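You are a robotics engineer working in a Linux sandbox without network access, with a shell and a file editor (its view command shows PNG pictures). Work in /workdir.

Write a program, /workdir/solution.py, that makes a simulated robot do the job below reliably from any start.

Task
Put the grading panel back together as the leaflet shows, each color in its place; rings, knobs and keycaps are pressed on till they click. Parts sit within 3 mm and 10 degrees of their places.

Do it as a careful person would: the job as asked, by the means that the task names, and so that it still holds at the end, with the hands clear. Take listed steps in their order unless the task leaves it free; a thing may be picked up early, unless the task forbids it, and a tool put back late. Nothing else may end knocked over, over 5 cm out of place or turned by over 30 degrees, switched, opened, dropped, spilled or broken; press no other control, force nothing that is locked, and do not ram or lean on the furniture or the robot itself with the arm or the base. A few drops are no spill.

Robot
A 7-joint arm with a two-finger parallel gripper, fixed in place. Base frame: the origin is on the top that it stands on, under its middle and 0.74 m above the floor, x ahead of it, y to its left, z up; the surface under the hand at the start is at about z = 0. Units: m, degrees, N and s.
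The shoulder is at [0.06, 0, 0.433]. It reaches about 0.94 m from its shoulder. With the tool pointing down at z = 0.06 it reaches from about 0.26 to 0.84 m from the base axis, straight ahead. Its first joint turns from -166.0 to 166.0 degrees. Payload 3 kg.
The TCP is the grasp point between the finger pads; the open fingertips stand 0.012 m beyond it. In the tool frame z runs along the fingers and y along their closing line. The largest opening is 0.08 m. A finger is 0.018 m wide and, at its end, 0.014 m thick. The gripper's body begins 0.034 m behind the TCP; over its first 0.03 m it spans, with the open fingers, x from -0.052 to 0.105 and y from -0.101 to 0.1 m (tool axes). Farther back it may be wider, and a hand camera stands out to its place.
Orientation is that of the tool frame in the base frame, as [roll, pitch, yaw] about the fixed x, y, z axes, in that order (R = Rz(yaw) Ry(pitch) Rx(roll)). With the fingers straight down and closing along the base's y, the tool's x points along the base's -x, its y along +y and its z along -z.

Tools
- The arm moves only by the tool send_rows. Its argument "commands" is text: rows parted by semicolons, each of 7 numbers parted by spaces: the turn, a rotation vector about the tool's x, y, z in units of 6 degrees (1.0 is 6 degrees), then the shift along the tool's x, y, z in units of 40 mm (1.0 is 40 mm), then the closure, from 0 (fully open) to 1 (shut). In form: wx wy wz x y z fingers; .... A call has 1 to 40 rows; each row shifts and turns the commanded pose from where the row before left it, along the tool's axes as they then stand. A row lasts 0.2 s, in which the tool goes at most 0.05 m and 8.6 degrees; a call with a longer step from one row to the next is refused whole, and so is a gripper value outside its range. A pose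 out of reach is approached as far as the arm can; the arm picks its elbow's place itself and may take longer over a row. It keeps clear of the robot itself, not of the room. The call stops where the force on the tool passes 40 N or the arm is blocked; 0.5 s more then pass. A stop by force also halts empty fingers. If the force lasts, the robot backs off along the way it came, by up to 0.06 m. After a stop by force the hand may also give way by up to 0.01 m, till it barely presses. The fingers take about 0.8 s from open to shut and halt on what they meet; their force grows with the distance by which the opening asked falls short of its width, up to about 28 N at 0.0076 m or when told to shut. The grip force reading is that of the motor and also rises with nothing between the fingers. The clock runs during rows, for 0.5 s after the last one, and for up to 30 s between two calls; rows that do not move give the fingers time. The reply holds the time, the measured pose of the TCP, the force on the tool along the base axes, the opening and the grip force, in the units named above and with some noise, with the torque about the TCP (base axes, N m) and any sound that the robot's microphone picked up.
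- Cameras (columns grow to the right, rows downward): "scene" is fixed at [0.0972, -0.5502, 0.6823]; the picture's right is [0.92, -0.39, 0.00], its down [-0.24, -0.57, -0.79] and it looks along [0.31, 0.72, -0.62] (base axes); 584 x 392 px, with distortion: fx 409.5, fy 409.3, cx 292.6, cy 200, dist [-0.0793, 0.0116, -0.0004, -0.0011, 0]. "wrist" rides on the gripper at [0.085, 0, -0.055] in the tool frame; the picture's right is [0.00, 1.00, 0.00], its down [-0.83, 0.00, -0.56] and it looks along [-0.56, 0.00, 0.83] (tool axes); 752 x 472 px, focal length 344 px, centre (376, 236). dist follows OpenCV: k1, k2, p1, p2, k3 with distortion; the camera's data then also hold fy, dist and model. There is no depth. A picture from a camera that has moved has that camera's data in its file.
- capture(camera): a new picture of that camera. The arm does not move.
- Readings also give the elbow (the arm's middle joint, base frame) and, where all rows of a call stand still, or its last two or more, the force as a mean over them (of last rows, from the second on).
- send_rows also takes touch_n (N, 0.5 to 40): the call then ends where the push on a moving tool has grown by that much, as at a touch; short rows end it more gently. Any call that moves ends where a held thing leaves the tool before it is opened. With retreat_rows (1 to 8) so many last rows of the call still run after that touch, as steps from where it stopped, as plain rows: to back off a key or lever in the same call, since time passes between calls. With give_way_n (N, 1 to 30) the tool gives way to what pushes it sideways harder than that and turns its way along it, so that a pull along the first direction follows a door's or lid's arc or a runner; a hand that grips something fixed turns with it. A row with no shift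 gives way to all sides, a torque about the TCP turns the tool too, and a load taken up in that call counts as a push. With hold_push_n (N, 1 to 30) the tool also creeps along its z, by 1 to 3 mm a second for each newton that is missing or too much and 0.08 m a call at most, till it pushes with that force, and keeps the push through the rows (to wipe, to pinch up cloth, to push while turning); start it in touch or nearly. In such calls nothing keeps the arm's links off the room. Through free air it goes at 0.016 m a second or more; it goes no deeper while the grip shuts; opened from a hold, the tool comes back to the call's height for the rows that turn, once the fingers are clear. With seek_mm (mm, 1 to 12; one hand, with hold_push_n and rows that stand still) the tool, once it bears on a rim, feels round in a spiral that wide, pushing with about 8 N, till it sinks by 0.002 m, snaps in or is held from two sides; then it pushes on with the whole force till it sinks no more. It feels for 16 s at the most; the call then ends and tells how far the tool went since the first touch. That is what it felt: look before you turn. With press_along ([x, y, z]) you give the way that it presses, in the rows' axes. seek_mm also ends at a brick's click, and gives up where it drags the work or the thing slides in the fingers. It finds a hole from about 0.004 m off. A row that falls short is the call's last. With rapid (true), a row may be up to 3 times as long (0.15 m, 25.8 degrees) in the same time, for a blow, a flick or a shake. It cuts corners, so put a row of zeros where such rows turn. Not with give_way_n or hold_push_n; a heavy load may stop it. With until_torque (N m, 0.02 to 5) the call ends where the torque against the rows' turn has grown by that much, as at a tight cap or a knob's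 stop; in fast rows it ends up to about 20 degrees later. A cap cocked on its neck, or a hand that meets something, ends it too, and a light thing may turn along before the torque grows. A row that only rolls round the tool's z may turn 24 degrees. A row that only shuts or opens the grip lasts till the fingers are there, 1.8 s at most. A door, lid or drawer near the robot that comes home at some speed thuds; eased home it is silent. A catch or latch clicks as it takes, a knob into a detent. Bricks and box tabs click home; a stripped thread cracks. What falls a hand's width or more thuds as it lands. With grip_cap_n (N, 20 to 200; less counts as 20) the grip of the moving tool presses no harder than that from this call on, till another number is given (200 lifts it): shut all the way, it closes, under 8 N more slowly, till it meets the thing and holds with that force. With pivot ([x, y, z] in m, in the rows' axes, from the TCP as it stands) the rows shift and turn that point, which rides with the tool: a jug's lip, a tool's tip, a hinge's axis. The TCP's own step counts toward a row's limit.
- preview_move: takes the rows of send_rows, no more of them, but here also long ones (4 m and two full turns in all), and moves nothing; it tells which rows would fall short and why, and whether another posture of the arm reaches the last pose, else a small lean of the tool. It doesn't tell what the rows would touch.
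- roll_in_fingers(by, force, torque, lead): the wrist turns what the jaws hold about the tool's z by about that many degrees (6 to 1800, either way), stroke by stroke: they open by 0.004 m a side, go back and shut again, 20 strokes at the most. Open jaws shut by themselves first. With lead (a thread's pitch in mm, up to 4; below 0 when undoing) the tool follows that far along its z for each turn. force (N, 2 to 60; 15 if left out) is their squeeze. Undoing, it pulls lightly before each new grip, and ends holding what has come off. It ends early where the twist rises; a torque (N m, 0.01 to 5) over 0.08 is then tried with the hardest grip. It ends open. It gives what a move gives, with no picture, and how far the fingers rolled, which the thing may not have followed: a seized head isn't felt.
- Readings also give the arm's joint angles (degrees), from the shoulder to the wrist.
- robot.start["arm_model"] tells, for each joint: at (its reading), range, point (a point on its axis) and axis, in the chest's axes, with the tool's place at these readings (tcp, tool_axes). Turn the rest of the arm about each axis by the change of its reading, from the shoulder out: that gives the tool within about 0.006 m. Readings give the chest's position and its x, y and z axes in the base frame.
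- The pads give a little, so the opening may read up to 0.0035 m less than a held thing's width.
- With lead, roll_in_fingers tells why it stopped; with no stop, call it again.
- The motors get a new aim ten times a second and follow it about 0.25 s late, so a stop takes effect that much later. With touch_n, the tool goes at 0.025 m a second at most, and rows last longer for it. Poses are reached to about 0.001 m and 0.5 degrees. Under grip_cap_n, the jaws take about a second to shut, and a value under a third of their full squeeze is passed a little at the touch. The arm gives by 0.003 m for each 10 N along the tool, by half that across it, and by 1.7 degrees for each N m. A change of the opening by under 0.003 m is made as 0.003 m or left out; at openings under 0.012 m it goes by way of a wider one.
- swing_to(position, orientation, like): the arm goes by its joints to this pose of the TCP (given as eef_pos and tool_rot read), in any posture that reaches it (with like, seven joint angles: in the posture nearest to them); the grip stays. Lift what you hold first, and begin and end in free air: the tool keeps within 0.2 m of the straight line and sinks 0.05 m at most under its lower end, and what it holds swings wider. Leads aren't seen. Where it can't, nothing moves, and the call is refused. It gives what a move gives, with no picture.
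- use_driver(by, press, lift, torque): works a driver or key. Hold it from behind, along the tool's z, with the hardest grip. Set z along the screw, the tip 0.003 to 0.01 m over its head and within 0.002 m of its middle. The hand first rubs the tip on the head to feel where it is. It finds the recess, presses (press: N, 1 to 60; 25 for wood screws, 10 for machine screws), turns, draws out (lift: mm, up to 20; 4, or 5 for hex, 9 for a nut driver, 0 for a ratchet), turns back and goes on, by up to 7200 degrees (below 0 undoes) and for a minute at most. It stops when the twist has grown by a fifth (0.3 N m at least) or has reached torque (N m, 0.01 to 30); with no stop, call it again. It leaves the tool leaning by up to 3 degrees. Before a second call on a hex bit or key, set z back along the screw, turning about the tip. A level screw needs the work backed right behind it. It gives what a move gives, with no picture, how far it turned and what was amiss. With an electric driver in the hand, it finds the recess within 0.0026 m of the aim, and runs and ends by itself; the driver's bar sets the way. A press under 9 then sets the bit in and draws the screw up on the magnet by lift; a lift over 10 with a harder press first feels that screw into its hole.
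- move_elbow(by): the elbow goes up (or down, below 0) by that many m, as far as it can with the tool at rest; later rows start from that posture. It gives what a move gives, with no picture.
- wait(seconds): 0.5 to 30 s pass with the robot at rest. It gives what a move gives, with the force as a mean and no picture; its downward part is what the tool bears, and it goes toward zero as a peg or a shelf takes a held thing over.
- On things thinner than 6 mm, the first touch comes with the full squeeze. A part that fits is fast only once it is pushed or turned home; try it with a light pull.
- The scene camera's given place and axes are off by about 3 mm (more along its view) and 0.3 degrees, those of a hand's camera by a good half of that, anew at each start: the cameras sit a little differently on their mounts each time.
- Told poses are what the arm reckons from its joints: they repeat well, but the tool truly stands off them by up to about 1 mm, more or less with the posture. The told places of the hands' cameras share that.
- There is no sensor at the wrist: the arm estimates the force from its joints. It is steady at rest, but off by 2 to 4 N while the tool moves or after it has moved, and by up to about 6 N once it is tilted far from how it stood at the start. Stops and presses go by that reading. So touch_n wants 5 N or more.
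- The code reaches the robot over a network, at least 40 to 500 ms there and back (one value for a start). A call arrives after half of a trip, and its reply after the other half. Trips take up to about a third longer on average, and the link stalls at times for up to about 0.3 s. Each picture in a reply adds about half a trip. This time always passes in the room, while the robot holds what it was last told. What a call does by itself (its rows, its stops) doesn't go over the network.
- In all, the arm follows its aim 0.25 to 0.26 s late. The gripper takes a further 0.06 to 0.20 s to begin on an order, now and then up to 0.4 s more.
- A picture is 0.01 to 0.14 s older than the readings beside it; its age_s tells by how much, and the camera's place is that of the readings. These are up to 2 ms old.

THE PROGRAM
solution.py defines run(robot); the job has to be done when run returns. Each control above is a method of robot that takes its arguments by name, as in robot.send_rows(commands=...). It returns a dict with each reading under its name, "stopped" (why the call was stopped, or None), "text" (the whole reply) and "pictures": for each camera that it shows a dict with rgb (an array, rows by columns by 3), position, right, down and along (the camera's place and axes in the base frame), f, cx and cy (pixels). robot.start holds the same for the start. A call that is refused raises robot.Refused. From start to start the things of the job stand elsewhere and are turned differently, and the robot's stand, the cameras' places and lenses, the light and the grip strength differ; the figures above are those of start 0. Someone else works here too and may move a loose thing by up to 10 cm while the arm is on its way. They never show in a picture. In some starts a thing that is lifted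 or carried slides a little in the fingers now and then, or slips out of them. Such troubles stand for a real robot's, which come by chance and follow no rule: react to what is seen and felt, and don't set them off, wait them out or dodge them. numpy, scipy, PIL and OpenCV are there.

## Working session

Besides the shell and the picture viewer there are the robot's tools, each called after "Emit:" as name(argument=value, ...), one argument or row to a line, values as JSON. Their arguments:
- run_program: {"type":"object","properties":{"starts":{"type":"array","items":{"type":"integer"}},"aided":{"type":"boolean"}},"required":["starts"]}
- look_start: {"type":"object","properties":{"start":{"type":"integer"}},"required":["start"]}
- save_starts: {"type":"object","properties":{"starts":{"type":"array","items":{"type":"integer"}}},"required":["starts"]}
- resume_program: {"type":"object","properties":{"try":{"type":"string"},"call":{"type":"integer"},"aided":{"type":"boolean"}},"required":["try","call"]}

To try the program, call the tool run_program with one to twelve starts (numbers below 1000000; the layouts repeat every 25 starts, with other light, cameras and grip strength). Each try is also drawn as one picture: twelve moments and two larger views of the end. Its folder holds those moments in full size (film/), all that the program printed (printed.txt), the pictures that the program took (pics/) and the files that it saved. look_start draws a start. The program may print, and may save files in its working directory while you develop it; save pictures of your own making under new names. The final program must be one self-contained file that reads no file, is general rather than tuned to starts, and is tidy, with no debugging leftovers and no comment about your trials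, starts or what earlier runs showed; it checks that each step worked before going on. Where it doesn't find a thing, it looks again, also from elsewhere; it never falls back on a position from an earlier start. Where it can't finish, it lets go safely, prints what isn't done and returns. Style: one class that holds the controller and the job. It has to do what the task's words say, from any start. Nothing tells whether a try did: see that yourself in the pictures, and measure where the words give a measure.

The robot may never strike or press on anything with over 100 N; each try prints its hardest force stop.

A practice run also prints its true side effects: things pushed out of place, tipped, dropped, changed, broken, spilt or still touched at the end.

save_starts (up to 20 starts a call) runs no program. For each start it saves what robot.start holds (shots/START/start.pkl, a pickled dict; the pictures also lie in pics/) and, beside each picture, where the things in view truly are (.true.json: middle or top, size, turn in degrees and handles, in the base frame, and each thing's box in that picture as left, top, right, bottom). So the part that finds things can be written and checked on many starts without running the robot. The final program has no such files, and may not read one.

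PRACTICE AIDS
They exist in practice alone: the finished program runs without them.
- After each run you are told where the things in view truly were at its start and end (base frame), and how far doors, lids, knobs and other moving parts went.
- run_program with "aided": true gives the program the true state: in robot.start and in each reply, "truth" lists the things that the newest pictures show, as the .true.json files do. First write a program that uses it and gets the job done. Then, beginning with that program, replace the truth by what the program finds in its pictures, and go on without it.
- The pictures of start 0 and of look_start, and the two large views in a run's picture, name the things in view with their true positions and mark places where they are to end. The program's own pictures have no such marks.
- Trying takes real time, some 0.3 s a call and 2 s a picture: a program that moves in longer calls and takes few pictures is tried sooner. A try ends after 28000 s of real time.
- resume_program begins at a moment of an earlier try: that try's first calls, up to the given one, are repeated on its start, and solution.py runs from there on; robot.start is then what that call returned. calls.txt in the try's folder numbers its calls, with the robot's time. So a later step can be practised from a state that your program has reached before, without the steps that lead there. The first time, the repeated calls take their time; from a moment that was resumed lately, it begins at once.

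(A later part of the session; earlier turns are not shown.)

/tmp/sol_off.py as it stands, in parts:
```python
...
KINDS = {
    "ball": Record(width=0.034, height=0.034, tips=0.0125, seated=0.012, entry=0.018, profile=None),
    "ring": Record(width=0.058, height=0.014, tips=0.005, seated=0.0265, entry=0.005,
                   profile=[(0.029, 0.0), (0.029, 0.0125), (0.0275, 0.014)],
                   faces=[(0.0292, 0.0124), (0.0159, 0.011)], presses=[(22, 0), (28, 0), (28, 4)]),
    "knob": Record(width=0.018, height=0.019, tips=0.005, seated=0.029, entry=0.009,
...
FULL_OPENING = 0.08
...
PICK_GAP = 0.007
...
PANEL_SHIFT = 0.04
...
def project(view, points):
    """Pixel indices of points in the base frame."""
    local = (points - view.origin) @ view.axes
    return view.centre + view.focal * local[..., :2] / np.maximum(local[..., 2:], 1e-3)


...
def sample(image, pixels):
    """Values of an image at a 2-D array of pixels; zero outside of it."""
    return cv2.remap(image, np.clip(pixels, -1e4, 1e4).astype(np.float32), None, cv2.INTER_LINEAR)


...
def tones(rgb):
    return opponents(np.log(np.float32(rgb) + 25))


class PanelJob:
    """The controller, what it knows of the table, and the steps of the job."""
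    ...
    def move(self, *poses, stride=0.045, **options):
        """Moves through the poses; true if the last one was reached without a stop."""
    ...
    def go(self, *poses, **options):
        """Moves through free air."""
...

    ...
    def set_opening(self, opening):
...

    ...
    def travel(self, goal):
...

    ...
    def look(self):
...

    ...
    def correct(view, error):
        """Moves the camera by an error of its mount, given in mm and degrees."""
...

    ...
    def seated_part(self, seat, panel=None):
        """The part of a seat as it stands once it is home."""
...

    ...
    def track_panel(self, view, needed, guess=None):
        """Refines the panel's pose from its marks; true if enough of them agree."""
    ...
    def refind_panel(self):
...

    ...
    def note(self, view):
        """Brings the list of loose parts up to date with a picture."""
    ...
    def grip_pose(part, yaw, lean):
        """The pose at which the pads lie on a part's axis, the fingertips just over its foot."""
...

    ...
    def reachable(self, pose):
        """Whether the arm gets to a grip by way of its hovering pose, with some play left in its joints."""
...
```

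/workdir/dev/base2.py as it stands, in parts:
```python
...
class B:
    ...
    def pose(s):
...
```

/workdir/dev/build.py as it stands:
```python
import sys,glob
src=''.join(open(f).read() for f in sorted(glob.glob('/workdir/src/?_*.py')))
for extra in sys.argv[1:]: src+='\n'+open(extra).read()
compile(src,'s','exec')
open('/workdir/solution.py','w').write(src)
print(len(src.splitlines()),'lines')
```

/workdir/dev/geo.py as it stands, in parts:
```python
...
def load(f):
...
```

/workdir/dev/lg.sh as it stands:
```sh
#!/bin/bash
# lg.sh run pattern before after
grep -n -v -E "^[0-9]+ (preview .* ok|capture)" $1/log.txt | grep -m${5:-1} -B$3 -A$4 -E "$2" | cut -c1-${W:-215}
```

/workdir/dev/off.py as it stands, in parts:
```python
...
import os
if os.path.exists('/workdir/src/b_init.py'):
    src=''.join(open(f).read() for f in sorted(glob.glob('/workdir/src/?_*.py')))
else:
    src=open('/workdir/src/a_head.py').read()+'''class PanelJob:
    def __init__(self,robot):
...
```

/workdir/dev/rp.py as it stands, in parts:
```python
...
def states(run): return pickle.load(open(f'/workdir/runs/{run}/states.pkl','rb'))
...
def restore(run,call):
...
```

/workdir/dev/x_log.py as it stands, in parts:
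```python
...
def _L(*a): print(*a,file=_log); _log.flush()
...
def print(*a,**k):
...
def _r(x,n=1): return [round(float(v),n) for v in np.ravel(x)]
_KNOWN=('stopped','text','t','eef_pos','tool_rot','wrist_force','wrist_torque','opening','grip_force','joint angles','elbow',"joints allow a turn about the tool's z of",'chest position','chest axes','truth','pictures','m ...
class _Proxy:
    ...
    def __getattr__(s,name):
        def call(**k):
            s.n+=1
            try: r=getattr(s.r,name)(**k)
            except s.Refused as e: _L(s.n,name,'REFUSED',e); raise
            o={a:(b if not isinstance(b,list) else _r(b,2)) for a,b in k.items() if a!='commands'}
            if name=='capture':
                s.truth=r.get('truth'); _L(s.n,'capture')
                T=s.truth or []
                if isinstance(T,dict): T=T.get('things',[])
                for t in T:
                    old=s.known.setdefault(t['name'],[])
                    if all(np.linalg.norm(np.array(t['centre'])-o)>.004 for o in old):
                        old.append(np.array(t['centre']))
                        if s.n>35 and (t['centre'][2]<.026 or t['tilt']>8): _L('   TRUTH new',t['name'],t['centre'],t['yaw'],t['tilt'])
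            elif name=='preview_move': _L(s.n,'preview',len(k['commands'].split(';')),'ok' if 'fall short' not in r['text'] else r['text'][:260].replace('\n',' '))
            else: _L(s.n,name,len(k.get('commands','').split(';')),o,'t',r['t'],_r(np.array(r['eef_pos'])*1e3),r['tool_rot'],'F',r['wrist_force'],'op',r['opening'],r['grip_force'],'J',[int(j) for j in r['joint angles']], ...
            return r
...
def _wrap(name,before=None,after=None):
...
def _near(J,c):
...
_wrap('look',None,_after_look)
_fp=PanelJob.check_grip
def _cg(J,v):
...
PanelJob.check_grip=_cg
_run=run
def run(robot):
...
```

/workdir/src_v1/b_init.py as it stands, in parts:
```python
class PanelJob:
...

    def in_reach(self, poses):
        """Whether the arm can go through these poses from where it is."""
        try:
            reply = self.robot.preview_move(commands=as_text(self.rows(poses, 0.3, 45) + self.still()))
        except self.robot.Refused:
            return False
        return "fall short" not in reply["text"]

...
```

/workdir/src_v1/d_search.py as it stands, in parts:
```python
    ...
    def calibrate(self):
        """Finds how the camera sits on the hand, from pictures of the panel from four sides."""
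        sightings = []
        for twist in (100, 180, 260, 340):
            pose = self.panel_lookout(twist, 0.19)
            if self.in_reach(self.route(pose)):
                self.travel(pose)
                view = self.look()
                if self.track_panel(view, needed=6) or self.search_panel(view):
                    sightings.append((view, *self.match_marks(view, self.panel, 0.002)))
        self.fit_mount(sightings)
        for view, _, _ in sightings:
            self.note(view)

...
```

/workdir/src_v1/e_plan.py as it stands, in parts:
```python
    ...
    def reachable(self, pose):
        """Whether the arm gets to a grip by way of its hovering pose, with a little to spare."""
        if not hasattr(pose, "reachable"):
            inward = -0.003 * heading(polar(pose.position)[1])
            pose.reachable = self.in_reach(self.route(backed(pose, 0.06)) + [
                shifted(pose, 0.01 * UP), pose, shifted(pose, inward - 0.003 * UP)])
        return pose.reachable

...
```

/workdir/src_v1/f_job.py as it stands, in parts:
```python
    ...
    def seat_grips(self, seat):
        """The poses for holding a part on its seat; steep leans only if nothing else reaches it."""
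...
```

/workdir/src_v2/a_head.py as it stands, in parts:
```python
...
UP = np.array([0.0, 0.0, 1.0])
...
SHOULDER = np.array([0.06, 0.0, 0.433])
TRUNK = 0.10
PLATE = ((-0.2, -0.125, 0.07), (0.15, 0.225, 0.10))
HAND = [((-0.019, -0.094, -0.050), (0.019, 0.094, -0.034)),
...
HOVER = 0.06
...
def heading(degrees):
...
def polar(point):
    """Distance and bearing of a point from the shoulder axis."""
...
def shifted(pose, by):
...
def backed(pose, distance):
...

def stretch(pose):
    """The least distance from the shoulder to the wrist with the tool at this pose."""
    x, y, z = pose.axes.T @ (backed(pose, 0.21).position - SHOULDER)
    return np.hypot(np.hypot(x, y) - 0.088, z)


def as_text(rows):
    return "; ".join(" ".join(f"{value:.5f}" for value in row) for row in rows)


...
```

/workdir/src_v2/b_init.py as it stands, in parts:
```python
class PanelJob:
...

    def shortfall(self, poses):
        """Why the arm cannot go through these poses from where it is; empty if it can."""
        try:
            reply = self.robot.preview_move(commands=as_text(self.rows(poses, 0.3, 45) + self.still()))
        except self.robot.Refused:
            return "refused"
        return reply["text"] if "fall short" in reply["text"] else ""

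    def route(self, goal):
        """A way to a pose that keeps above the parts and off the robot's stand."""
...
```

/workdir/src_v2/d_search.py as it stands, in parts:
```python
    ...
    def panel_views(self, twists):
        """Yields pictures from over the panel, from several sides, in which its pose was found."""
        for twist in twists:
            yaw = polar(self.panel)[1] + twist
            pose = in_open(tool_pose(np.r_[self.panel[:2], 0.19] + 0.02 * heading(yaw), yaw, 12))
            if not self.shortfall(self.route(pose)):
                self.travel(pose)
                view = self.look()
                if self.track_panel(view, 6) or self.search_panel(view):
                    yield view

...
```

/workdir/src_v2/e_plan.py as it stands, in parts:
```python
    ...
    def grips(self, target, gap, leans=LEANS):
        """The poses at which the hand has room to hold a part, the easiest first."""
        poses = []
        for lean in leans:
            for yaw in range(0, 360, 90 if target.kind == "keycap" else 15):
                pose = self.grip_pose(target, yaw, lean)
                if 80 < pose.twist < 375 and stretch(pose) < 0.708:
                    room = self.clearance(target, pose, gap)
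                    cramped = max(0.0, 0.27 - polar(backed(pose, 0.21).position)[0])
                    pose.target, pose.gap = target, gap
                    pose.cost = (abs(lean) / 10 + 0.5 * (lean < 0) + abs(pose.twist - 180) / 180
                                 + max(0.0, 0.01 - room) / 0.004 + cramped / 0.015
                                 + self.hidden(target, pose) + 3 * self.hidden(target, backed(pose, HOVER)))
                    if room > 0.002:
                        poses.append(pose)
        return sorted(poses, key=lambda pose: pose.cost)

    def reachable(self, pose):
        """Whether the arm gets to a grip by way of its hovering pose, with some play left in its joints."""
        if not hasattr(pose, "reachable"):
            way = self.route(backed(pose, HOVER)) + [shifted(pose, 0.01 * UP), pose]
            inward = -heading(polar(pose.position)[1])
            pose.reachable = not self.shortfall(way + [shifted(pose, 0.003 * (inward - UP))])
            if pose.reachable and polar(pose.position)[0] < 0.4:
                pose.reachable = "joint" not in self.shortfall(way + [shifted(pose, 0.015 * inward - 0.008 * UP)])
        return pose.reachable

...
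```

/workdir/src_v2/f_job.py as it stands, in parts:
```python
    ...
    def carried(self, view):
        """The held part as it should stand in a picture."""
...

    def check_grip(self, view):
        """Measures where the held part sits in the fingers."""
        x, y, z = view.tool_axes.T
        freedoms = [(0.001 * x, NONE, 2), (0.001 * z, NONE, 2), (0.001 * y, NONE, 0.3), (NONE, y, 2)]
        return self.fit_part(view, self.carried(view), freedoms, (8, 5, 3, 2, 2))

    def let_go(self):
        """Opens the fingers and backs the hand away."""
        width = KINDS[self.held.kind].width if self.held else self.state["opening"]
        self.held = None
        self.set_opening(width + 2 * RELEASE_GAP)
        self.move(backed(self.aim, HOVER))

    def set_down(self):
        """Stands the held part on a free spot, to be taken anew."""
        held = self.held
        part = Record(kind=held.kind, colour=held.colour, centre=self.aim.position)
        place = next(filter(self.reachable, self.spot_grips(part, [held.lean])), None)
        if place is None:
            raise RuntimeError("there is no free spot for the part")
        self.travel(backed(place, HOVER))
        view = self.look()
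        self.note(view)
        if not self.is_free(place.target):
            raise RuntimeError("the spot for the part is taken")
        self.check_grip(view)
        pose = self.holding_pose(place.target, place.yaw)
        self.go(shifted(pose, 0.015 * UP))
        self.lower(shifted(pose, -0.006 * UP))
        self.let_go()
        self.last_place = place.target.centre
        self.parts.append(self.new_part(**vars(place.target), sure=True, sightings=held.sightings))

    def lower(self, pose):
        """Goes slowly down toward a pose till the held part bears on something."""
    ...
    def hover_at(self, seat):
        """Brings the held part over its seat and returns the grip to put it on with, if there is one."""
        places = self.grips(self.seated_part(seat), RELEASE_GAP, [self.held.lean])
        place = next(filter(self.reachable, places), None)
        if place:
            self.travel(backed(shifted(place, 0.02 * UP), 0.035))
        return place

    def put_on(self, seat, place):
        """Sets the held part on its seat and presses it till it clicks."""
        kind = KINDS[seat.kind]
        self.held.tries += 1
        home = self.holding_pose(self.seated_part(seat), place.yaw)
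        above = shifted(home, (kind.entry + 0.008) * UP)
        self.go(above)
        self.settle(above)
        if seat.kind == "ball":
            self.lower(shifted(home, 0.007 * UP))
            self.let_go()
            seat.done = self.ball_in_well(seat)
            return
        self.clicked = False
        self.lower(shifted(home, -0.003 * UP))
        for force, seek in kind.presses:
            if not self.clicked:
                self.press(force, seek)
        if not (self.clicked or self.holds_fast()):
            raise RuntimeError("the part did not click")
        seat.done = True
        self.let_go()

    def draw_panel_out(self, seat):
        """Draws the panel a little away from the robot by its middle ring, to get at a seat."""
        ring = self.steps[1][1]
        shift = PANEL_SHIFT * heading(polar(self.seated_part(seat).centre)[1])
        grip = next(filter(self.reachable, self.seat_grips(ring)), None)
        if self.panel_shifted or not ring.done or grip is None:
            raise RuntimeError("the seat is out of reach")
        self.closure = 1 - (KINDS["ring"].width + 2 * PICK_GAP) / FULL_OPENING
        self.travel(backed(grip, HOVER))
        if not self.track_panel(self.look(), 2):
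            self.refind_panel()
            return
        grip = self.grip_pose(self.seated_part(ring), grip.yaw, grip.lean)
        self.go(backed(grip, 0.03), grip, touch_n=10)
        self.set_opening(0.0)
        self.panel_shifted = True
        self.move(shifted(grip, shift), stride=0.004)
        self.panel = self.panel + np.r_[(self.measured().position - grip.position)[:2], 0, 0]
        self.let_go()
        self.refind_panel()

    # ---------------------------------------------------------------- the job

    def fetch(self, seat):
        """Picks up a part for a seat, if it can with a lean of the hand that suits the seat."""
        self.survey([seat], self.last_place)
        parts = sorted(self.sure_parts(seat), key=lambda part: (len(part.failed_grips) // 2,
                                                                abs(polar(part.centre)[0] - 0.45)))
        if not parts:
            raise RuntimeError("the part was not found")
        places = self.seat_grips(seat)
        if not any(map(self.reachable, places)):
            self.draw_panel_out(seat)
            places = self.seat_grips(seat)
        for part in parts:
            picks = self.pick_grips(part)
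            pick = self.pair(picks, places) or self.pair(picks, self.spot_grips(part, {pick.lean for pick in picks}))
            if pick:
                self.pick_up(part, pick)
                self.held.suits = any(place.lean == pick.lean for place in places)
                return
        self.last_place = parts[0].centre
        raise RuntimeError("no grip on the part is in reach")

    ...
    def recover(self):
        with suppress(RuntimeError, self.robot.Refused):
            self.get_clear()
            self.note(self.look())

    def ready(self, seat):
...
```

View /workdir/dev/a.jpg

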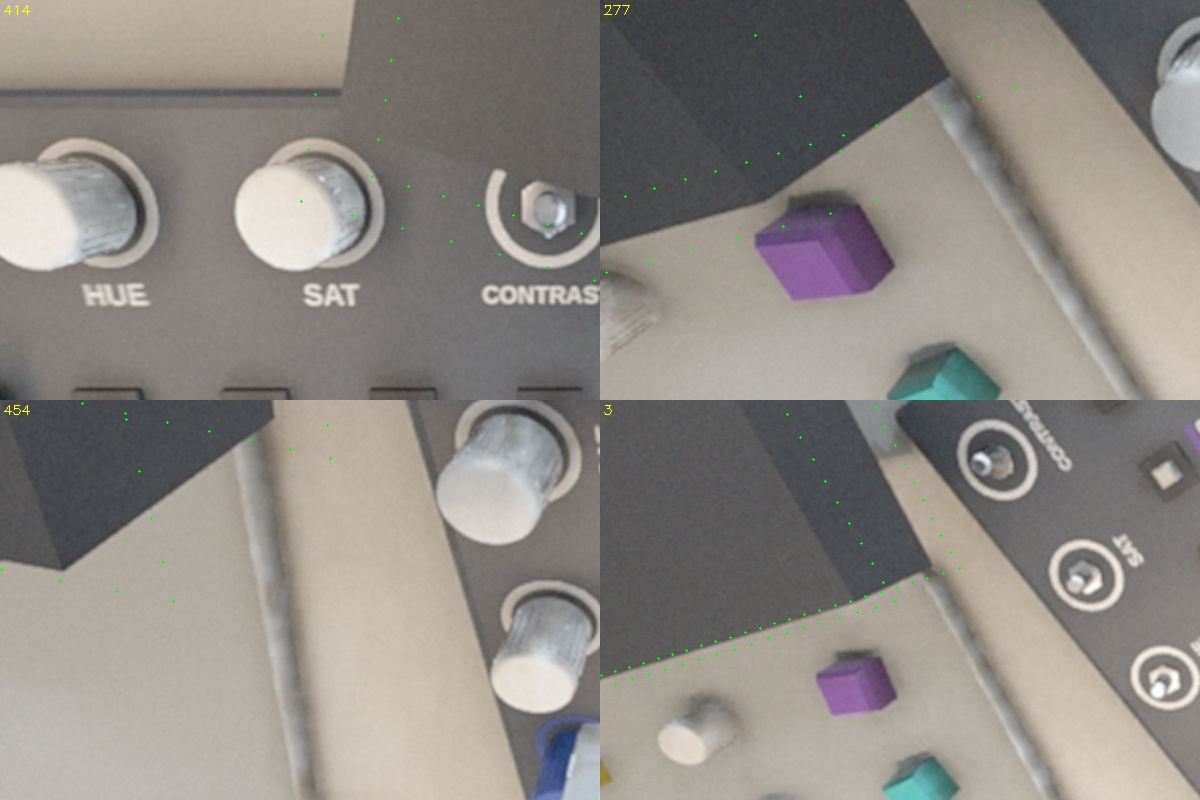

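```bash
cd /workdir; cat > dev/t21.py <<'EOF'
from rp import *
# silhouette edges of the plate: scan the offset of each side for the top (z=.10) or bottom (z=.07) edge
for run in sorted(glob.glob('/workdir/runs/014_*')):
    run=run.split('/')[-1]; S=states(run); res={}
    for s in S[:16]:
        J,v,_=restore(run,s['call']); J.correct(v,S[-1]['err']); g=v.tones[...,0]
        for name,ax,sg,v0,rng in (('x+',0,1,.15,(-.08,.18)),('y+',1,1,.22,(.05,.13)),('y-',1,-1,-.12,(.05,.13))):
            outside=(v.origin[ax]-v0)*sg
            if abs(outside)<.03: continue
            z=.07 if outside>0 else .1
            offs=np.arange(-.025,.025,.0005); P=np.zeros((len(offs),30,3)); P[...,2]=z; P[...,ax]=v0+sg*offs[:,None]; P[...,1-ax]=np.linspace(*rng,30)
            if ((P-v.origin)@v.axes[:,2]).min()<.03: continue
            px=project(v,P); ok=((px>3)&(px<(748,340))).all((0,2))
            if ok.sum()<10: continue
            prof=sample(g,px)[:,ok]; d=np.median(prof[2:]-prof[:-2],1); k=d.argmax()
            if d[k]>.08: res.setdefault((name,z),[]).append(round((v0+sg*offs[k+1])*1e3,1))
    print(run,{k:(float(np.median(x)),len(x)) for k,x in sorted(res.items())})
EOF
cd dev; python3 t21.py
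```

```text
014_start50 {('x+', 0.07): (150.0, 4), ('y+', 0.07): (216.5, 1), ('y+', 0.1): (215.5, 1), ('y-', 0.1): (-130.0, 1)}
014_start51 {('x+', 0.07): (148.5, 5), ('x+', 0.1): (148.0, 1), ('y+', 0.07): (214.5, 2), ('y+', 0.1): (213.0, 1), ('y-', 0.07): (-133.0, 1)}
014_start52 {('x+', 0.07): (147.0, 2), ('y+', 0.07): (219.0, 3), ('y+', 0.1): (218.0, 1)}
014_start53 {('x+', 0.07): (148.5, 5), ('y+', 0.07): (214.5, 1), ('y+', 0.1): (214.5, 1), ('y-', 0.07): (-132.5, 3)}
014_start55 {('x+', 0.07): (149.0, 1), ('y+', 0.07): (217.0, 1)}
014_start57 {('x+', 0.07): (147.5, 4), ('y+', 0.07): (209.0, 1), ('y+', 0.1): (213.5, 1), ('y-', 0.07): (-127.5, 1)}
014_start60 {('x+', 0.07): (147.5, 2), ('y-', 0.07): (-128.25, 2), ('y-', 0.1): (-127.5, 1)}
014_start62 {('x+', 0.07): (147.0, 4), ('y+', 0.07): (212.0, 1), ('y+', 0.1): (217.5, 1), ('y-', 0.07): (-129.0, 1)}
014_start67 {('x+', 0.07): (147.5, 1), ('y+', 0.07): (215.5, 1)}
014_start68 {('x+', 0.07): (147.25, 4), ('y+', 0.1): (214.5, 1), ('y-', 0.07): (-132.0, 1), ('y-', 0.1): (-131.5, 1)}
014_start70 {('x+', 0.07): (148.0, 2), ('y+', 0.07): (217.5, 3), ('y+', 0.1): (217.0, 1)}
014_start71 {('x+', 0.07): (147.5, 1), ('y+', 0.07): (215.0, 1)}
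```

```bash
cd /workdir; W=190 dev/lg.sh runs/014_start55 "PRINT green knob" 5 1 2; W=190 dev/lg.sh runs/014_start55 "PRINT (purple|yellow)" 5 1 2;  W=190 dev/lg.sh runs/014_start60 "PRINT purple" 4 0 2; W=190 dev/lg.sh runs/014_start53 "PRINT purple" 6 0; cat dev/inhand.py
```

```text
222:=== FILL knob green (-0.06885000000000001, 0.06705) [314.5, 464.2, 37.8]
226:-- pick knob green [295.3, 35.9, 13.5] pose [295.3, 35.9, 21.0] yaw 195 twist 186 lean 0
227:154 send_rows 16 {} t 238.4 [295.2, 36.6, 81.2] [-179.9, 0.1, -165.0] F [-0.2, -2.7, 0.5] op 0.0318 0.1 J [25, 29, -21, 173, -26, -23, 15]  {'stops so far': '1, the hardest at 40 N'}
229:   note 19 sure 13 missing []
230:156 send_rows 3 {'touch_n': 10} t 241.4 [295.1, 35.4, 41.3] [180.0, 0.1, -165.0] F [-1.5, -0.5, -0.6] op 0.0318 0.0 J [24, 41, -18, 168, -23, -31, 16]  {'out of reach, approached as far 
231:PRINT green knob: the hand met something on its way to the part
232:!! recover RuntimeError: the hand met something on its way to the part
--
238:   note 19 sure 13 missing []
242:-- pick knob green [295.4, 35.5, 13.5] pose [295.4, 35.5, 21.0] yaw 165 twist 156 lean 0
243:165 send_rows 17 {} t 257.2 [294.9, 34.3, 81.2] [-179.7, -0.1, 165.0] F [-0.2, -2.0, -0.2] op 0.0318 0.1 J [25, 29, -22, 173, -27, -23, 46]  {'stops so far': '1, the hardest at 40 N'}
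245:   note 19 sure 13 missing []
246:167 send_rows 3 {'touch_n': 10} t 260.1 [295.4, 34.4, 42.9] [-179.7, -0.1, 165.0] F [-1.1, -1.7, 0.9] op 0.0318 0.1 J [25, 41, -19, 168, -25, -30, 47]  {'out of reach, approached as far 
247:PRINT green knob: the hand met something on its way to the part
248:!! recover RuntimeError: the hand met something on its way to the part
467:321 preview 10 would fall short: row 9 (row 9: the arm would meet the robot's body; short by 0.009 m and 0.0 degrees; no clear posture reaches the last pose from here; it does with the t
469:-- pick keycap yellow [196.1, 35.1, 11.5] pose [197.2, 34.9, 21.4] yaw 351 twist 344 lean -20
470:323 send_rows 18 {} t 512.1 [217.8, 31.4, 78.0] [179.8, 19.9, -9.0] F [-1.8, -2.3, 1.0] op 0.0324 0.1 J [-12, 25, 0, 173, -48, 1, -134]  {'stops so far': '1, the hardest at 40 N'}
472:   note 11 sure 5 missing []
473:325 send_rows 3 {'touch_n': 10} t 513.5 [216.9, 31.4, 73.9] [179.8, 20.0, -9.1] F [-1.7, -2.4, 1.6] op 0.0324 0.1 J [-9, 26, -1, 173, -48, 0, -133]  {'out of reach, approached as far as 
474:PRINT yellow keycap: the hand met something on its way to the part
475:!! recover RuntimeError: the hand met something on its way to the part
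--
536:369 preview 10 would fall short: row 4, 5, 6 (row 4: joint 6, 7 at its end (1 is at the shoulder); short by 0.011 m and 18.0 degrees; another posture of the arm reaches the last pose)
537:370 preview 10 would fall short: row 3, 4 (row 3: joint 5, 6 at its end (1 is at the shoulder); short by 0.008 m and 15.0 degrees; another posture of the arm reaches the last pose)
538:371 preview 10 would fall short: row 2, 3, 4, 5, 6 (row 2: joint 5, 6 at its end (1 is at the shoulder); short by 0.006 m and 10.0 degrees; another posture of the arm reaches the last po
539:372 preview 10 would fall short: row 2, 3, 4, 5, 6, 7, 8, 9, 10 (row 2: joint 5, 6 at its end (1 is at the shoulder); short by 0.013 m and 19.0 degrees; another posture of the arm reache
540:373 preview 10 would fall short: row 2, 3, 4, 5, 6, 7, 8, 9, 10 (row 2: joint 5, 6 at its end (1 is at the shoulder); short by 0.015 m and 22.0 degrees; another posture of the arm reache
541:PRINT purple keycap: no grip on the part is in reach
542:!! recover RuntimeError: no grip on the part is in reach
506:-- pick keycap purple [175.1, -193.1, 11.5] pose [175.1, -193.1, 19.0] yaw 82 twist 141 lean 0
507:344 send_rows 20 {} t 484.2 [174.5, -193.1, 78.5] [-179.9, 0.2, 81.6] F [-0.2, -0.8, -2.7] op 0.0325 0.0 J [-92, 39, 39, 171, 47, -33, -4]  {'stops so far': '1, the hardest at 40 N'}
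509:   note 11 sure 3 missing []
510:346 send_rows 3 {'touch_n': 10} t 487.0 [174.7, -193.3, 31.2] [-179.8, 0.1, 81.1] F [-0.6, 0.6, -0.9] op 0.0325 0.1 J [-56, 43, -2, 169, -2, -33, 42]  {'out of reach, approached as far a
511:PRINT purple keycap: the hand met something on its way to the part
--
523:-- pick keycap purple [174.8, -192.8, 11.5] pose [174.8, -192.8, 19.0] yaw 171 twist 230 lean 0
524:356 send_rows 21 {} t 501.9 [173.1, -192.4, 78.5] [179.9, -0.2, 171.1] F [-0.5, 0.3, -2.7] op 0.0325 0.1 J [-84, 34, 30, 173, 35, -28, -81]  {'stops so far': '1, the hardest at 40 N'}
526:   note 11 sure 3 missing []
527:358 send_rows 3 {'touch_n': 10} t 504.7 [175.6, -193.4, 31.5] [-180.0, -0.2, 171.1] F [-0.3, 0.3, -0.5] op 0.0325 0.1 J [-57, 43, -1, 169, -2, -32, -47]  {'out of reach, approached as fa
528:PRINT purple keycap: the hand met something on its way to the part
593:=== FILL keycap purple (0.11536000000000002, 0.0201) [481.7, 45.6, 37.1]
599:-- pick keycap purple [166.1, -115.4, 11.5] pose [167.1, -116.8, 22.0] yaw 128 twist 177 lean 36
600:414 send_rows 21 {} t 683.6 [189.1, -144.8, 70.6] [179.7, -36.1, 127.8] F [-0.2, 0.0, -2.9] op 0.0332 0.1 J [-39, 26, -6, 161, 13, 29, -7]  
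602:   note 7 sure 1 missing []
603:416 send_rows 3 {'touch_n': 10} t 687.8 [167.2, -116.9, 21.8] [179.7, -36.2, 128.4] F [-0.6, -0.2, -0.7] op 0.0332 0.2 J [-43, 38, 0, 160, 17, 17, -10]  
604:417 send_rows 1 {} t 689.4 [167.1, -116.9, 21.8] [179.7, -36.2, 128.3] F [-0.5, -0.4, -0.8] op 0.0 31.3 J [-43, 38, 0, 160, 17, 17, -10]  
605:PRINT purple keycap: the fingers did not close on the part as they should
import sys,re,numpy as np
for f in sys.argv[1:]:
    out=[]
    for l in open(f+'/log.txt'):
        if l.startswith('   inhand') and '[(' in l:
            at=np.array(eval(re.search(r' at (\[.*?\])',l).group(1))); T=eval(l[l.index('[('):])[0]
            d=np.array(T[1])*1e3-at
            out.append('%s%s(%.0f,%.0f,%.0f|%d)'%(T[0][0],T[0].split()[-1][:2],*d,T[3]))
    print(f[-7:],' '.join(out))
```

```bash
cd /workdir; W=150 dev/lg.sh runs/014_start53 "PRINT purple" 0 14 | grep -E "pick|held|note"; python3 dev/inhand.py runs/014_* | cut -c1-330; grep -h "inhand" runs/014_*/log.txt | python3 -c "
import sys,re,numpy as np
R=[]
for l in sys.stdin:
    m=re.search(r'd (\[.*?\]) rot (\[.*?\]) q (\S+)',l); R.append(eval(m.group(1))+[eval(m.group(2))[1],float(m.group(3))])
R=np.array(R); print(len(R)); print(np.round(np.percentile(R,[0,2,10,50,90,98,100],axis=0),2))"
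```

```text
612:   note 7 sure 0 missing [('purple', 'keycap')]
616:   note 7 sure 0 missing [('purple', 'keycap')]
619:   note 6 sure 1 missing []
623:-- pick keycap purple [238.1, -184.5, 11.5] pose [238.1, -184.5, 19.0] yaw 213 twist 259 lean 0
626:   note 6 sure 1 missing []
start50 btr(-1,0,2|2) gtr(-1,0,2|2) wtr(-1,0,1|2) tri(-0,0,1|0) tri(-0,1,0|0) tri(-0,-0,-0|0) rkn(-2,-0,2|0) gkn(-2,-1,1|0) bkn(-1,-2,2|0) wkn(-0,0,1|0) wkn(-1,0,2|0) wkn(-2,0,1|1) wkn(-1,-1,1|0) yke(-0,-1,2|0) yke(-2,-0,-0|0) tke(-1,-0,1|0)
start51 btr(2,0,1|0) gtr(1,1,1|0) wtr(0,0,-4|1) tri(1,0,2|0) tri(1,0,1|0) tri(1,1,-1|0) bkn(-1,-1,1|0) gkn(-1,-1,0|0) rkn(-0,-1,2|0) wkn(-1,0,2|0) wkn(0,0,1|0) wkn(-1,-0,1|0) tke(1,1,2|0) yke(1,0,2|0) yke(1,1,0|0)
start52 btr(-1,-2,2|4) gtr(-1,-2,1|1) wtr(-1,-2,1|0) tri(-1,-3,-0|0) tri(-0,-2,-1|0) tri(-0,-2,-1|0) bkn(-1,-1,1|1) gkn(-1,-0,1|5) rkn(-1,-2,1|0) wkn(-0,-1,1|0) wkn(-1,-1,1|1) wkn(-0,-0,1|0) wkn(-1,-2,1|0) tke(1,-0,-0|0) tke(2,-3,1|0) yke(0,0,-1|0) yke(1,0,0|0) yke(0,-1,0|1)
start53 btr(-1,-1,2|3) gtr(-0,-0,1|1) wtr(0,-1,1|2) tri(-2,-0,-1|0) tri(1,-1,-1|0) tri(1,-1,-1|0) rkn(-2,0,1|0) gkn(-1,0,1|0) bkn(-2,0,2|0) wkn(-1,-1,0|0) wkn(-1,-1,1|0) wkn(-1,-1,0|0) yke(1,0,0|1) yke(-0,-1,0|0) tke(2,0,0|0)
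start55 btr(-2,0,1|1) gtr(-3,0,2|1) wtr(-2,-1,1|0) tri(-2,0,1|0) tri(-2,2,-0|0) tri(-3,2,0|0) bkn(-2,0,2|0) gkn(-4,0,1|0) rkn(-3,0,1|1) wkn(-3,0,1|0) wkn(-3,1,2|0) wkn(-3,0,0|1) tke(-2,2,-2|0) yke(-3,-1,1|0) yke(-3,2,1|1)
start57 btr(0,-1,2|1) gtr(0,-0,2|2) wtr(-0,-1,1|2) tri(-1,-1,0|0) tri(-0,-0,0|0) tri(-1,-0,0|1) rkn(-0,-1,1|1) gkn(1,-1,1|1) bkn(-1,-1,1|0) wkn(-0,-1,1|0) wkn(0,-1,1|0) wkn(0,-0,1|0) yke(-1,1,0|0) yke(2,1,2|0) tke(-1,0,0|1)
start60 btr(2,-1,2|3) gtr(3,-1,1|3) wtr(2,-1,1|3) tri(2,-1,-1|0) tri(2,-1,-1|0) tri(0,0,-1|0) bkn(2,-2,1|0) gkn(2,-1,0|0) rkn(2,-1,0|0) wkn(3,-3,0|0) wkn(2,-2,-0|0) wkn(2,-2,0|0) tke(2,-0,1|0) yke(0,0,1|0) yke(1,-0,0|0)
start62 btr(-0,0,2|4) gtr(-1,-1,2|3) wtr(-1,-0,1|1) tri(-1,0,-0|0) tri(0,-0,-1|0) tri(0,0,-0|0) bkn(1,-1,1|0) gkn(1,-1,1|0) rkn(2,-0,1|0) wkn(-2,-2,-0|0) wkn(1,-1,2|0) wkn(2,-0,0|0) tke(0,-0,1|0) yke(1,-1,1|0) yke(1,-1,1|0)
start67 btr(1,3,2|3) gtr(1,2,1|0) wtr(1,2,1|2) tri(1,4,-2|0) tri(1,2,-1|0) tri(-0,-0,1|1) rkn(1,2,1|0) gkn(1,1,1|0) bkn(1,1,1|0) wkn(0,2,1|0) wkn(1,2,1|0) wkn(0,1,-0|0) yke(-0,0,1|0) yke(-1,-0,-0|1) yke(0,0,1|0) tke(1,0,0|0)
start68 btr(2,-0,2|3) gtr(2,-0,2|3) wtr(2,-1,0|2) tri(2,0,-0|0) tri(1,0,-0|0) tri(2,1,-0|1) bkn(1,-0,0|0) gkn(-0,0,1|0) rkn(-0,-1,0|1) wkn(-0,0,0|0) wkn(1,-0,1|0) wkn(-0,-0,0|0) tke(1,-2,1|0) tke(2,0,0|0) yke(2,0,1|1) yke(2,-0,0|0)
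start70 btr(-2,-2,2|2) gtr(-1,-2,1|0) wtr(-1,-2,1|0) tri(-1,-0,-1|0) tri(-0,-2,-1|0) tri(-1,-1,-0|0) bkn(-0,-1,1|0) gkn(-0,-1,1|0) rkn(-2,-2,2|1) wkn(-1,-1,1|0) wkn(-0,-0,2|0) wkn(-0,-0,0|0) tke(-1,0,-0|0) tke(0,-2,2|0) yke(-1,-0,1|0) yke(-0,-0,2|0) yke(-2,-0,1|0) oke(-1,-0,1|0)
start71 btr(2,1,-3|0) gtr(2,1,1|0) wtr(2,1,0|0) tri(2,0,0|1) tri(1,0,0|0) tri(-0,-1,1|0) rkn(2,1,1|0) gkn(2,1,1|0) bkn(2,1,0|0) wkn(2,1,0|0) wkn(2,1,1|0) wkn(2,2,-0|1) yke(0,0,-1|0) yke(1,2,0|0) tke(-1,0,-3|0)
248
[[-2.71 -1.37 -1.39 -2.3   0.17]
 [-1.68 -1.02 -1.01 -1.3   0.29]
 [-1.   -0.26 -0.71 -0.5   0.36]
 [ 0.02 -0.01 -0.05  0.    0.69]
 [ 1.    0.22  0.77  0.7   0.76]
 [ 1.7   0.86  1.54  1.72  0.83]
 [ 2.    1.17  2.1   3.1   0.86]]
```

```bash
cd /workdir; cat > dev/press.py <<'EOF'
import sys,re
from collections import Counter
C=Counter()
for f in sys.argv[1:]:
    L=open(f+'/log.txt').read().splitlines(); seq=[]
    for l in L:
        if l.startswith('=== FILL'): kind=l.split()[2]; col=l.split()[3]
        if l.startswith('-- put'): seq=[]; lean=l.split('lean')[1].strip()
        m=re.match(r"(\d+) send_rows (\d+) (\{.*?\}) t (\S+) \[(\S+), (\S+), (\S+)\]",l)
        if m: seq.append((m.group(1),m.group(3),float(m.group(4)),float(m.group(7)),'snap' in l,l))
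        if l.startswith('   done') and kind!='ball':
            k=[n for n,s in enumerate(seq) if "touch_n': 6" in s[1]][-1]
            s=seq[k:-2]; drop=s[0][3]-s[-1][3]
            C[kind,''.join(('T' if 'touch' in x[1] else 'S' if 'seek' in x[1] else 'P')+'*'*x[4] for x in s),'top' if drop>3.5 else 'in']+=1
            w=[re.search(r"first touch': (\[.*?\])",x[5]) for x in s]; w=[eval(x.group(1)) for x in w if x]
            if w and (w[0][0]**2+w[0][1]**2)**.5>.002: print(f[-7:],s[0][0],col,kind,'lean',lean,w)
for k in sorted(C): print(k,C[k])
EOF
python3 dev/press.py runs/014_*
```

```text
start50 326 yellow keycap lean 0 [[-0.0017, 0.0014, -0.0047]]
start50 366 teal keycap lean 0 [[-0.0027, 0.0025, -0.0055]]
start50 389 teal keycap lean 28 [[-0.0018, 0.0013, -0.0047]]
start51 247 white knob lean 12 [[-0.0005, 0.0024, -0.0101]]
start51 440 orange keycap lean 0 [[-0.0004, 0.0028, -0.0056]]
start53 330 teal keycap lean 0 [[-0.0002, 0.0025, -0.0048]]
start55 297 teal keycap lean 0 [[-0.0013, -0.0031, -0.0053]]
start60 264 teal keycap lean 0 [[-0.0021, -0.0009, -0.005]]
start60 317 yellow keycap lean 28 [[-0.0021, -0.0013, -0.0049]]
start68 277 teal keycap lean 0 [[0.0002, 0.0021, -0.0046]]
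start68 399 purple keycap lean 0 [[0.0012, 0.0018, -0.0052]]
('keycap', 'T*', 'in') 2
('keycap', 'TS*', 'in') 18
('keycap', 'TS*', 'top') 76
('knob', 'TS*', 'in') 6
('knob', 'TS*', 'top') 64
('knob', 'TSP*', 'top') 1
('ring', 'T*', 'in') 1
('ring', 'TP*', 'in') 24
('ring', 'TP*', 'top') 11
```

```bash
cd /workdir; cat > /tmp/x.py <<'EOF'
import sys,re,numpy as np
for f in sys.argv[1:]:
    L=open(f+'/log.txt').read().splitlines()
    for i,l in enumerate(L):
        if l.startswith('   inhand') and '[(' in l:
            at=np.array(eval(re.search(r' at (\[.*?\])',l).group(1))); T=eval(l[l.index('[('):])[0]
            d=np.array(T[1])*1e3-at
            if d[2]<-1.9 or T[3]>4:
                print(f[-7:],l[:140]); 
                for k in range(i,0,-1):
                    if L[k].startswith('   held'): print('     ',L[k][:130]); print('     ',[x for x in L[:k] if x.startswith('-- pick')][-1]); break
EOF
python3 /tmp/x.py runs/014_*; grep -h "^   held" runs/014_*/log.txt | python3 -c "
import sys,re,numpy as np
R=[]
for l in sys.stdin:
    v=[eval(x) for x in re.findall(r'\[.*?\]',l)[:3]]; q=[float(x) for x in re.findall(r'q (\S+)',l)]
    R.append([v[0][0],v[0][2],v[2][2]-v[1][2],np.hypot(v[2][0]-v[1][0],v[2][1]-v[1][1])]+q)
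print(np.round(np.percentile(R,[0,2,10,50,90,98,100],axis=0),2))"
```

```text
start51    inhand d [1.1, 0.08, 1.74] rot [-0.0, -0.0, 0.0] q 0.30 at [250.8, 72.5, 81.3] [('white trackball', [0.251, 0.073, 0.077], 30.0, 1)]
         held [-2.41, -0.0, 10.25] hover [210.9, 389.1, 21.0] q 0.96 close [211.0, 388.9, 21.1] q 0.95 L [1.37, 1.2, 1.29, 1.36, 1.23, 1
      -- pick ball white [211.0, 388.4, 21.0] pose [211.3, 389.4, 30.9] yaw 255 twist 185 lean 20
start52    inhand d [-0.32, 0.13, 0.58] rot [0.0, -0.2, -0.0] q 0.49 at [320.0, 326.5, 92.1] [('green knob', [0.319, 0.326, 0.093], 139.0, 5)]
         held [-1.61, -0.0, 8.78] hover [284.7, -16.0, 13.5] q 0.89 close [285.2, -16.1, 12.5] q 0.89 L [0.51, 0.57, 0.62, 0.59, 0.58]
      -- pick knob green [284.9, -15.6, 13.5] pose [285.6, -15.6, 22.6] yaw 180 twist 183 lean 12
start71    inhand d [-0.52, -0.13, -0.66] rot [0.0, 0.0, -0.0] q 0.17 at [210.7, 374.9, 83.1] [('black trackball', [0.213, 0.376, 0.08], 77.0, 0)]
         held [-0.31, 0.0, 7.9] hover [285.2, 646.6, 21.0] q 0.79 close [285.2, 646.9, 20.6] q 0.89 L [0.34, 0.34, 0.29, 0.27]
      -- pick ball black [284.5, 646.2, 21.0] pose [284.5, 646.2, 28.5] yaw 255 twist 184 lean 0
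start71    inhand d [0.43, -0.03, 1.33] rot [0.0, 0.2, 0.0] q 0.27 at [262.8, 434.8, 92.9] [('teal keycap', [0.262, 0.435, 0.09], 80.0, 0)]
         held [0.43, 0.0, 7.26] hover [244.3, 223.8, 11.5] q 0.94 close [244.3, 223.8, 11.6] q 0.84 L [0.92, 0.96, 1.02, 1.07, 0.96, 1.0
      -- pick keycap teal [243.6, 224.7, 11.5] pose [243.6, 224.7, 19.0] yaw 369 twist 319 lean 0
[[-6.75  6.37 -5.1   0.    0.67  0.52]
 [-5.81  6.89 -3.41  0.    0.75  0.63]
 [-3.42  7.27 -1.5   0.13  0.79  0.74]
 [-0.54  8.17 -0.5   0.36  0.89  0.84]
 [ 0.41 10.47  0.3   0.81  0.95  0.9 ]
 [ 1.63 12.2   0.91  1.87  0.97  0.94]
 [ 3.17 12.79  1.3   2.69  0.99  0.96]]
```

View /workdir/runs/014_start50/film.png

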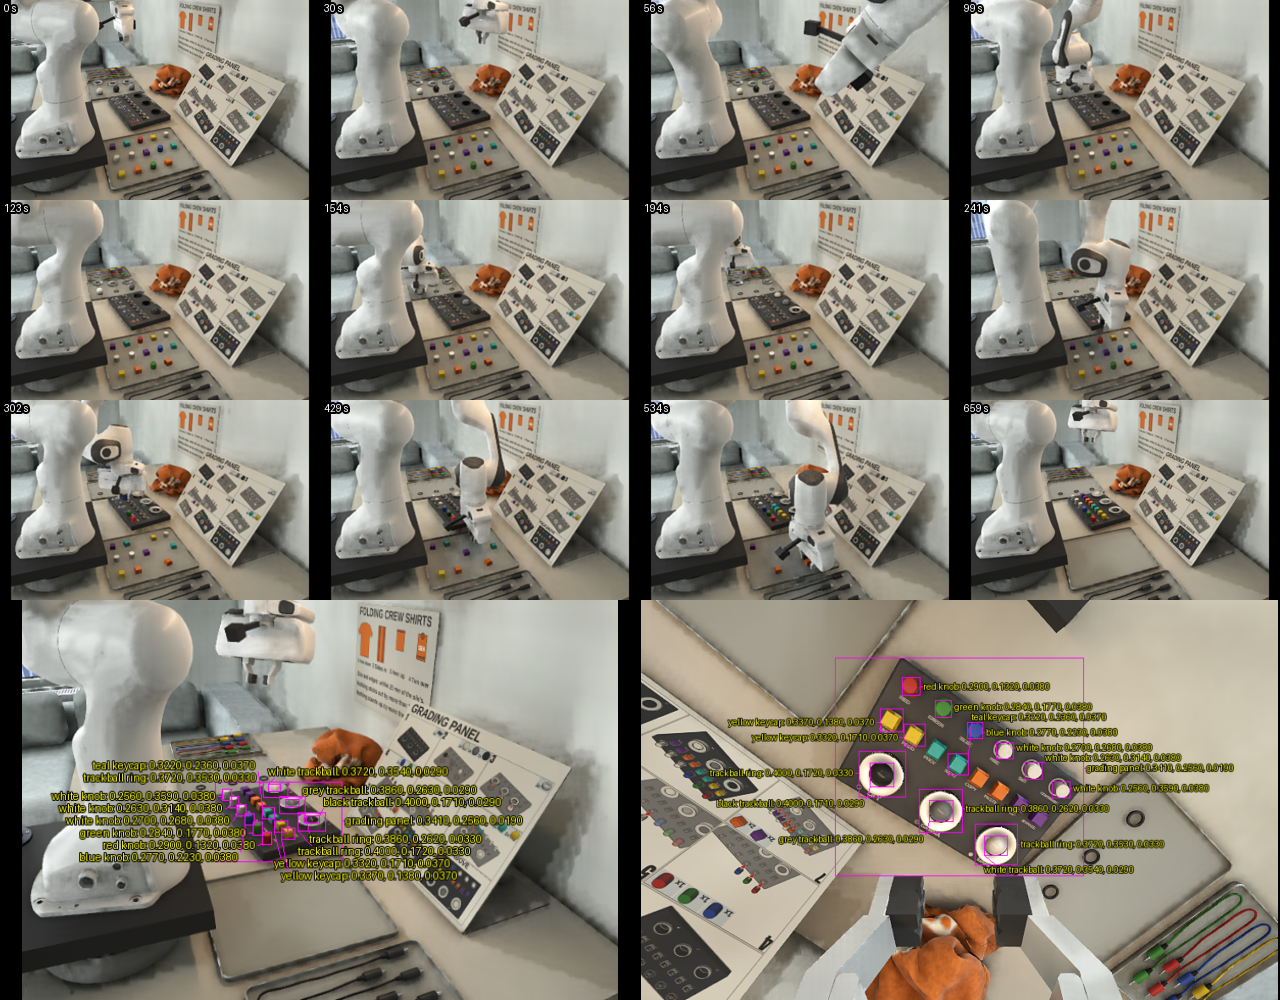

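```bash
cd /workdir; cat > dev/ed.py <<'EOF'
def sub(path, pairs):
    path='/workdir/'+path
    s=open(path).read()
    for a,b in pairs:
        assert s.count(a)==1,(path,a,s.count(a))
        s=s.replace(a,b)
    open(path,'w').write(s)
def cut(path,a,b,new=''):
    path='/workdir/'+path
    s=open(path).read(); i=s.index(a); j=s.index(b,i); open(path,'w').write(s[:i]+new+s[j:])
EOF
cd dev; python3 - <<'EOF'
from ed import *
sub('src/a_head.py',[
('PLATE = ((-0.2, -0.125, 0.07), (0.15, 0.225, 0.10))','PLATE = ((-0.2, -0.132, 0.07), (0.149, 0.218, 0.10))'),
])
cut('src/a_head.py','def stretch(pose)','def as_text','''def wrist_line(pose):
    """The line from the shoulder to the wrist: its least length, and its angle to the fingers."""
    x, y, z = pose.axes.T @ (backed(pose, 0.21).position - SHOULDER)
    across = np.hypot(x, y) - 0.088
    return np.hypot(across, z), np.degrees(np.arctan2(across, z))


def cramp(pose):
    """How near a grip is to folding the elbow or bending the wrist to its stop; 4 is too near."""
    return max(0.0, (0.235 - wrist_line(backed(pose, HOVER))[0]) / 0.008, (43 - wrist_line(pose)[1]) / 1.5)


''')
sub('src/e_plan.py',[
('if 80 < pose.twist < 375 and stretch(pose) < 0.708:','if 80 < pose.twist < 375 and wrist_line(pose)[0] < 0.708 and cramp(pose) < 4:'),
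('                    cramped = max(0.0, 0.27 - polar(backed(pose, 0.21).position)[0])\n',''),
('cramped / 0.015','cramp(pose)'),
('''            way = self.route(backed(pose, HOVER)) + [shifted(pose, 0.01 * UP), pose]
            inward = -heading(polar(pose.position)[1])
            pose.reachable = not self.shortfall(way + [shifted(pose, 0.003 * (inward - UP))])
            if pose.reachable and polar(pose.position)[0] < 0.4:
                pose.reachable = "joint" not in self.shortfall(way + [shifted(pose, 0.015 * inward - 0.008 * UP)])
''','''            pose.reachable = self.in_reach(self.route(backed(pose, HOVER)) + [
                shifted(pose, 0.015 * UP), pose, shifted(pose, -0.003 * UP)])
'''),
('with some play left in its joints.','with a little to spare.'),
])
sub('src/b_init.py',[('''    def shortfall(self, poses):
        """Why the arm cannot go through these poses from where it is; empty if it can."""''','''    def in_reach(self, poses):
        """Whether the arm can go through these poses from where it is."""'''),
('''            return "refused"
        return reply["text"] if "fall short" in reply["text"] else ""''','''            return False
        return "fall short" not in reply["text"]''')])
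sub('src/d_search.py',[('if not self.shortfall(self.route(pose)):','if self.in_reach(self.route(pose)):')])
sub('src/f_job.py',[('self.lower(shifted(home, 0.007 * UP))','self.lower(shifted(home, 0.009 * UP))')])
EOF
time python3 t15.py | cut -c1-420; python3 - <<'EOF'
import json
print([ (i,[round(x,2) for x in json.load(open(f'/workdir/shots/{i}/pics/000_scene.json'))['position']]) for i in range(0,25,2)])
EOF
```

```text
0 pick puke(0.184,0.020) c6 l52 t172 r5
1 ? | SEAT puke(0.306,0.081) c4 l20 t238 r4
2 pick yeke(0.186,-0.019) c6 l48 t180 r5
3 
4 
5 
6 pick yeke(0.189,0.025) c6 l48 t171 r5
7 
8 pick yeke(0.191,-0.010) c6 l48 t179 r5
9 pick yeke(0.184,-0.022) c6 l48 t179 r5
10 
11 pick yeke(0.188,-0.026) c6 l48 t181 r5
12 SEAT whkn(0.222,-0.011) c4 l36 t182 r14 | SEAT puke(0.246,0.030) c4 l28 t153 r5 | SEAT puke(0.274,0.013) c4 l20 t153 r4
13 
14 
15 
16 
17 pick yeke(0.180,0.045) c7 l52 t167 r2
18 ? | pick puke(0.158,-0.113) c7 l44 t176 r3
19 pick yeke(0.187,-0.014) c6 l48 t177 r5
20 SEAT whkn(0.125,0.225) c7 l44 t190 r2 | pick yeke(0.189,-0.017) c6 l48 t179 r5 | SEAT puke(0.112,0.270) c4 l12 t202 r2 | SEAT puke(0.144,0.279) c4 l20 t131 r4
21 
22 pick yeke(0.182,0.045) c7 l48 t164 r3
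23 
24 
[(0, [0.1, -0.55, 0.68]), (2, [-0.19, 1.16, 0.38]), (4, [-0.23, -0.01, 0.83]), (6, [-0.4, 0.96, 0.68]), (8, [0.08, -0.36, 0.8]), (10, [1.19, 0.37, 0.39]), (12, [-0.38, -0.46, 0.69]), (14, [-0.12, 0.37, 1.09]), (16, [0.57, 1.07, 0.33]), (18, [-0.42, -0.46, 0.74]), (20, [-0.13, 0.55, 1.06]), (22, [-0.21, 1.24, 0.36]), (24, [1.32, 0.28, 0.33])]
real	3m8.393s
user	3m8.469s
sys	0m0.058s
```

```bash
cd /workdir/dev; python3 - <<'EOF'
from ed import *
cut('src/f_job.py','    def draw_panel_out(self, seat):','    # ---------------------------------------------------------------- the job','''    def draw_panel_out(self, seat):
        """Eases one end of the panel off the table by its ring and draws it away from the robot."""
        ring = min(self.steps[1], key=lambda ring: abs(ring.uv[0] - seat.uv[0]))
        grip = ring.done and next(filter(self.reachable, self.seat_grips(ring)), None)
        if self.panel_shifted or not grip:
            return
        self.closure = 1 - (KINDS["ring"].width + 2 * PICK_GAP) / FULL_OPENING
        self.travel(backed(grip, HOVER))
        if not self.track_panel(self.look(), 2):
            self.refind_panel()
            raise RuntimeError("the panel was not where it had been")
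        grip = self.grip_pose(self.seated_part(ring), grip.yaw, grip.lean)
        self.go(backed(grip, 0.03), grip, touch_n=10)
        self.set_opening(0.0)
        self.panel_shifted = True
        goal = shifted(grip, PANEL_SHIFT * heading(polar(self.seated_part(seat).centre)[1]))
        self.move(shifted(grip, 0.008 * UP), shifted(goal, 0.008 * UP), goal, stride=0.002)
        self.let_go()
        self.refind_panel()

''')
cut('src/f_job.py','    def check_grip(self, view):','    def let_go(self)')
sub('src/f_job.py',[('''        places = self.seat_grips(seat)
        if not any(map(self.reachable, places)):
            self.draw_panel_out(seat)
            places = self.seat_grips(seat)
''','''        places = self.seat_grips(seat)
        if not any(place.cost < 6 and self.reachable(place) for place in places):
            self.draw_panel_out(seat)
            places = self.seat_grips(seat)
        if not any(map(self.reachable, places)):
            raise RuntimeError("the seat is out of reach")
'''),
('''        view = self.look()
        self.note(view)
        if not self.is_free''','''        self.note(self.look())
        if not self.is_free'''),
('        self.check_grip(view)\n        pose','        pose'),
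('''        if place:
            view = self.look()
            self.check_grip(view)
            if not self.track_panel(view, 2):
                self.refind_panel()
                place = self.hover_at(seat)
''','''        if place and not self.track_panel(self.look(), 2):
            self.refind_panel()
            place = self.hover_at(seat)
''')])
cut('dev/x_log.py','_fp=PanelJob.check_grip','_run=run','''def _inhand(J,v):
    if J.held:
        c=J.carried(v); T=[t for t in _near(J,c.centre) if J.held.kind in t[0]]
        if T: _L('   inhand',T[0][0],_r(np.array(T[0][1])*1e3-c.centre*1e3,0),'tilt',T[0][3])
_wrap('look',None,_inhand)
''')
sub('dev/x_log.py',[("'mean force')","'mean force','stops so far')"),("if a not in _KNOWN}","if a not in _KNOWN and not a.startswith('stopped')}")])
EOF
cat > sm.sh <<'EOF'
#!/bin/bash
# summary of a batch
for d in /workdir/runs/$1_*; do echo "${d##*_}: $(grep -E '^PRINT|^!! (refind|draw|pull)|^-- set_down|^Traceback|^!! ' $d/log.txt | grep -v -E 'calls|!! recover' | sed 's/PRINT //' | cut -c1-90 | sort | uniq -c | awk '{$1=$1};1' | tr '\n' ';') $(grep -E '^   inhand' $d/log.txt | python3 -c "
import sys,re,numpy as np
L=[l.strip() for l in sys.stdin]; D=np.array([eval(re.search(r'\[.*?\]',l).group()) for l in L]).reshape(-1,3)
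m=np.median(D,0) if len(D) else 0
print([l[7:] for l,d in zip(L,D) if abs(d[2]-m[2])>3 or np.hypot(*(d-m)[:2])>3.7 or int(l.split()[-1])>6] or '')")"; done
grep -H -B1 "passed its limit" /workdir/runs/$1_*/log.txt | grep "passed its" | grep -v "hold_push_n': 22" | cut -c14-200
EOF
chmod +x sm.sh; cd ..; python3 dev/build.py dev/x_log.py
```

```text
1363 lines
```

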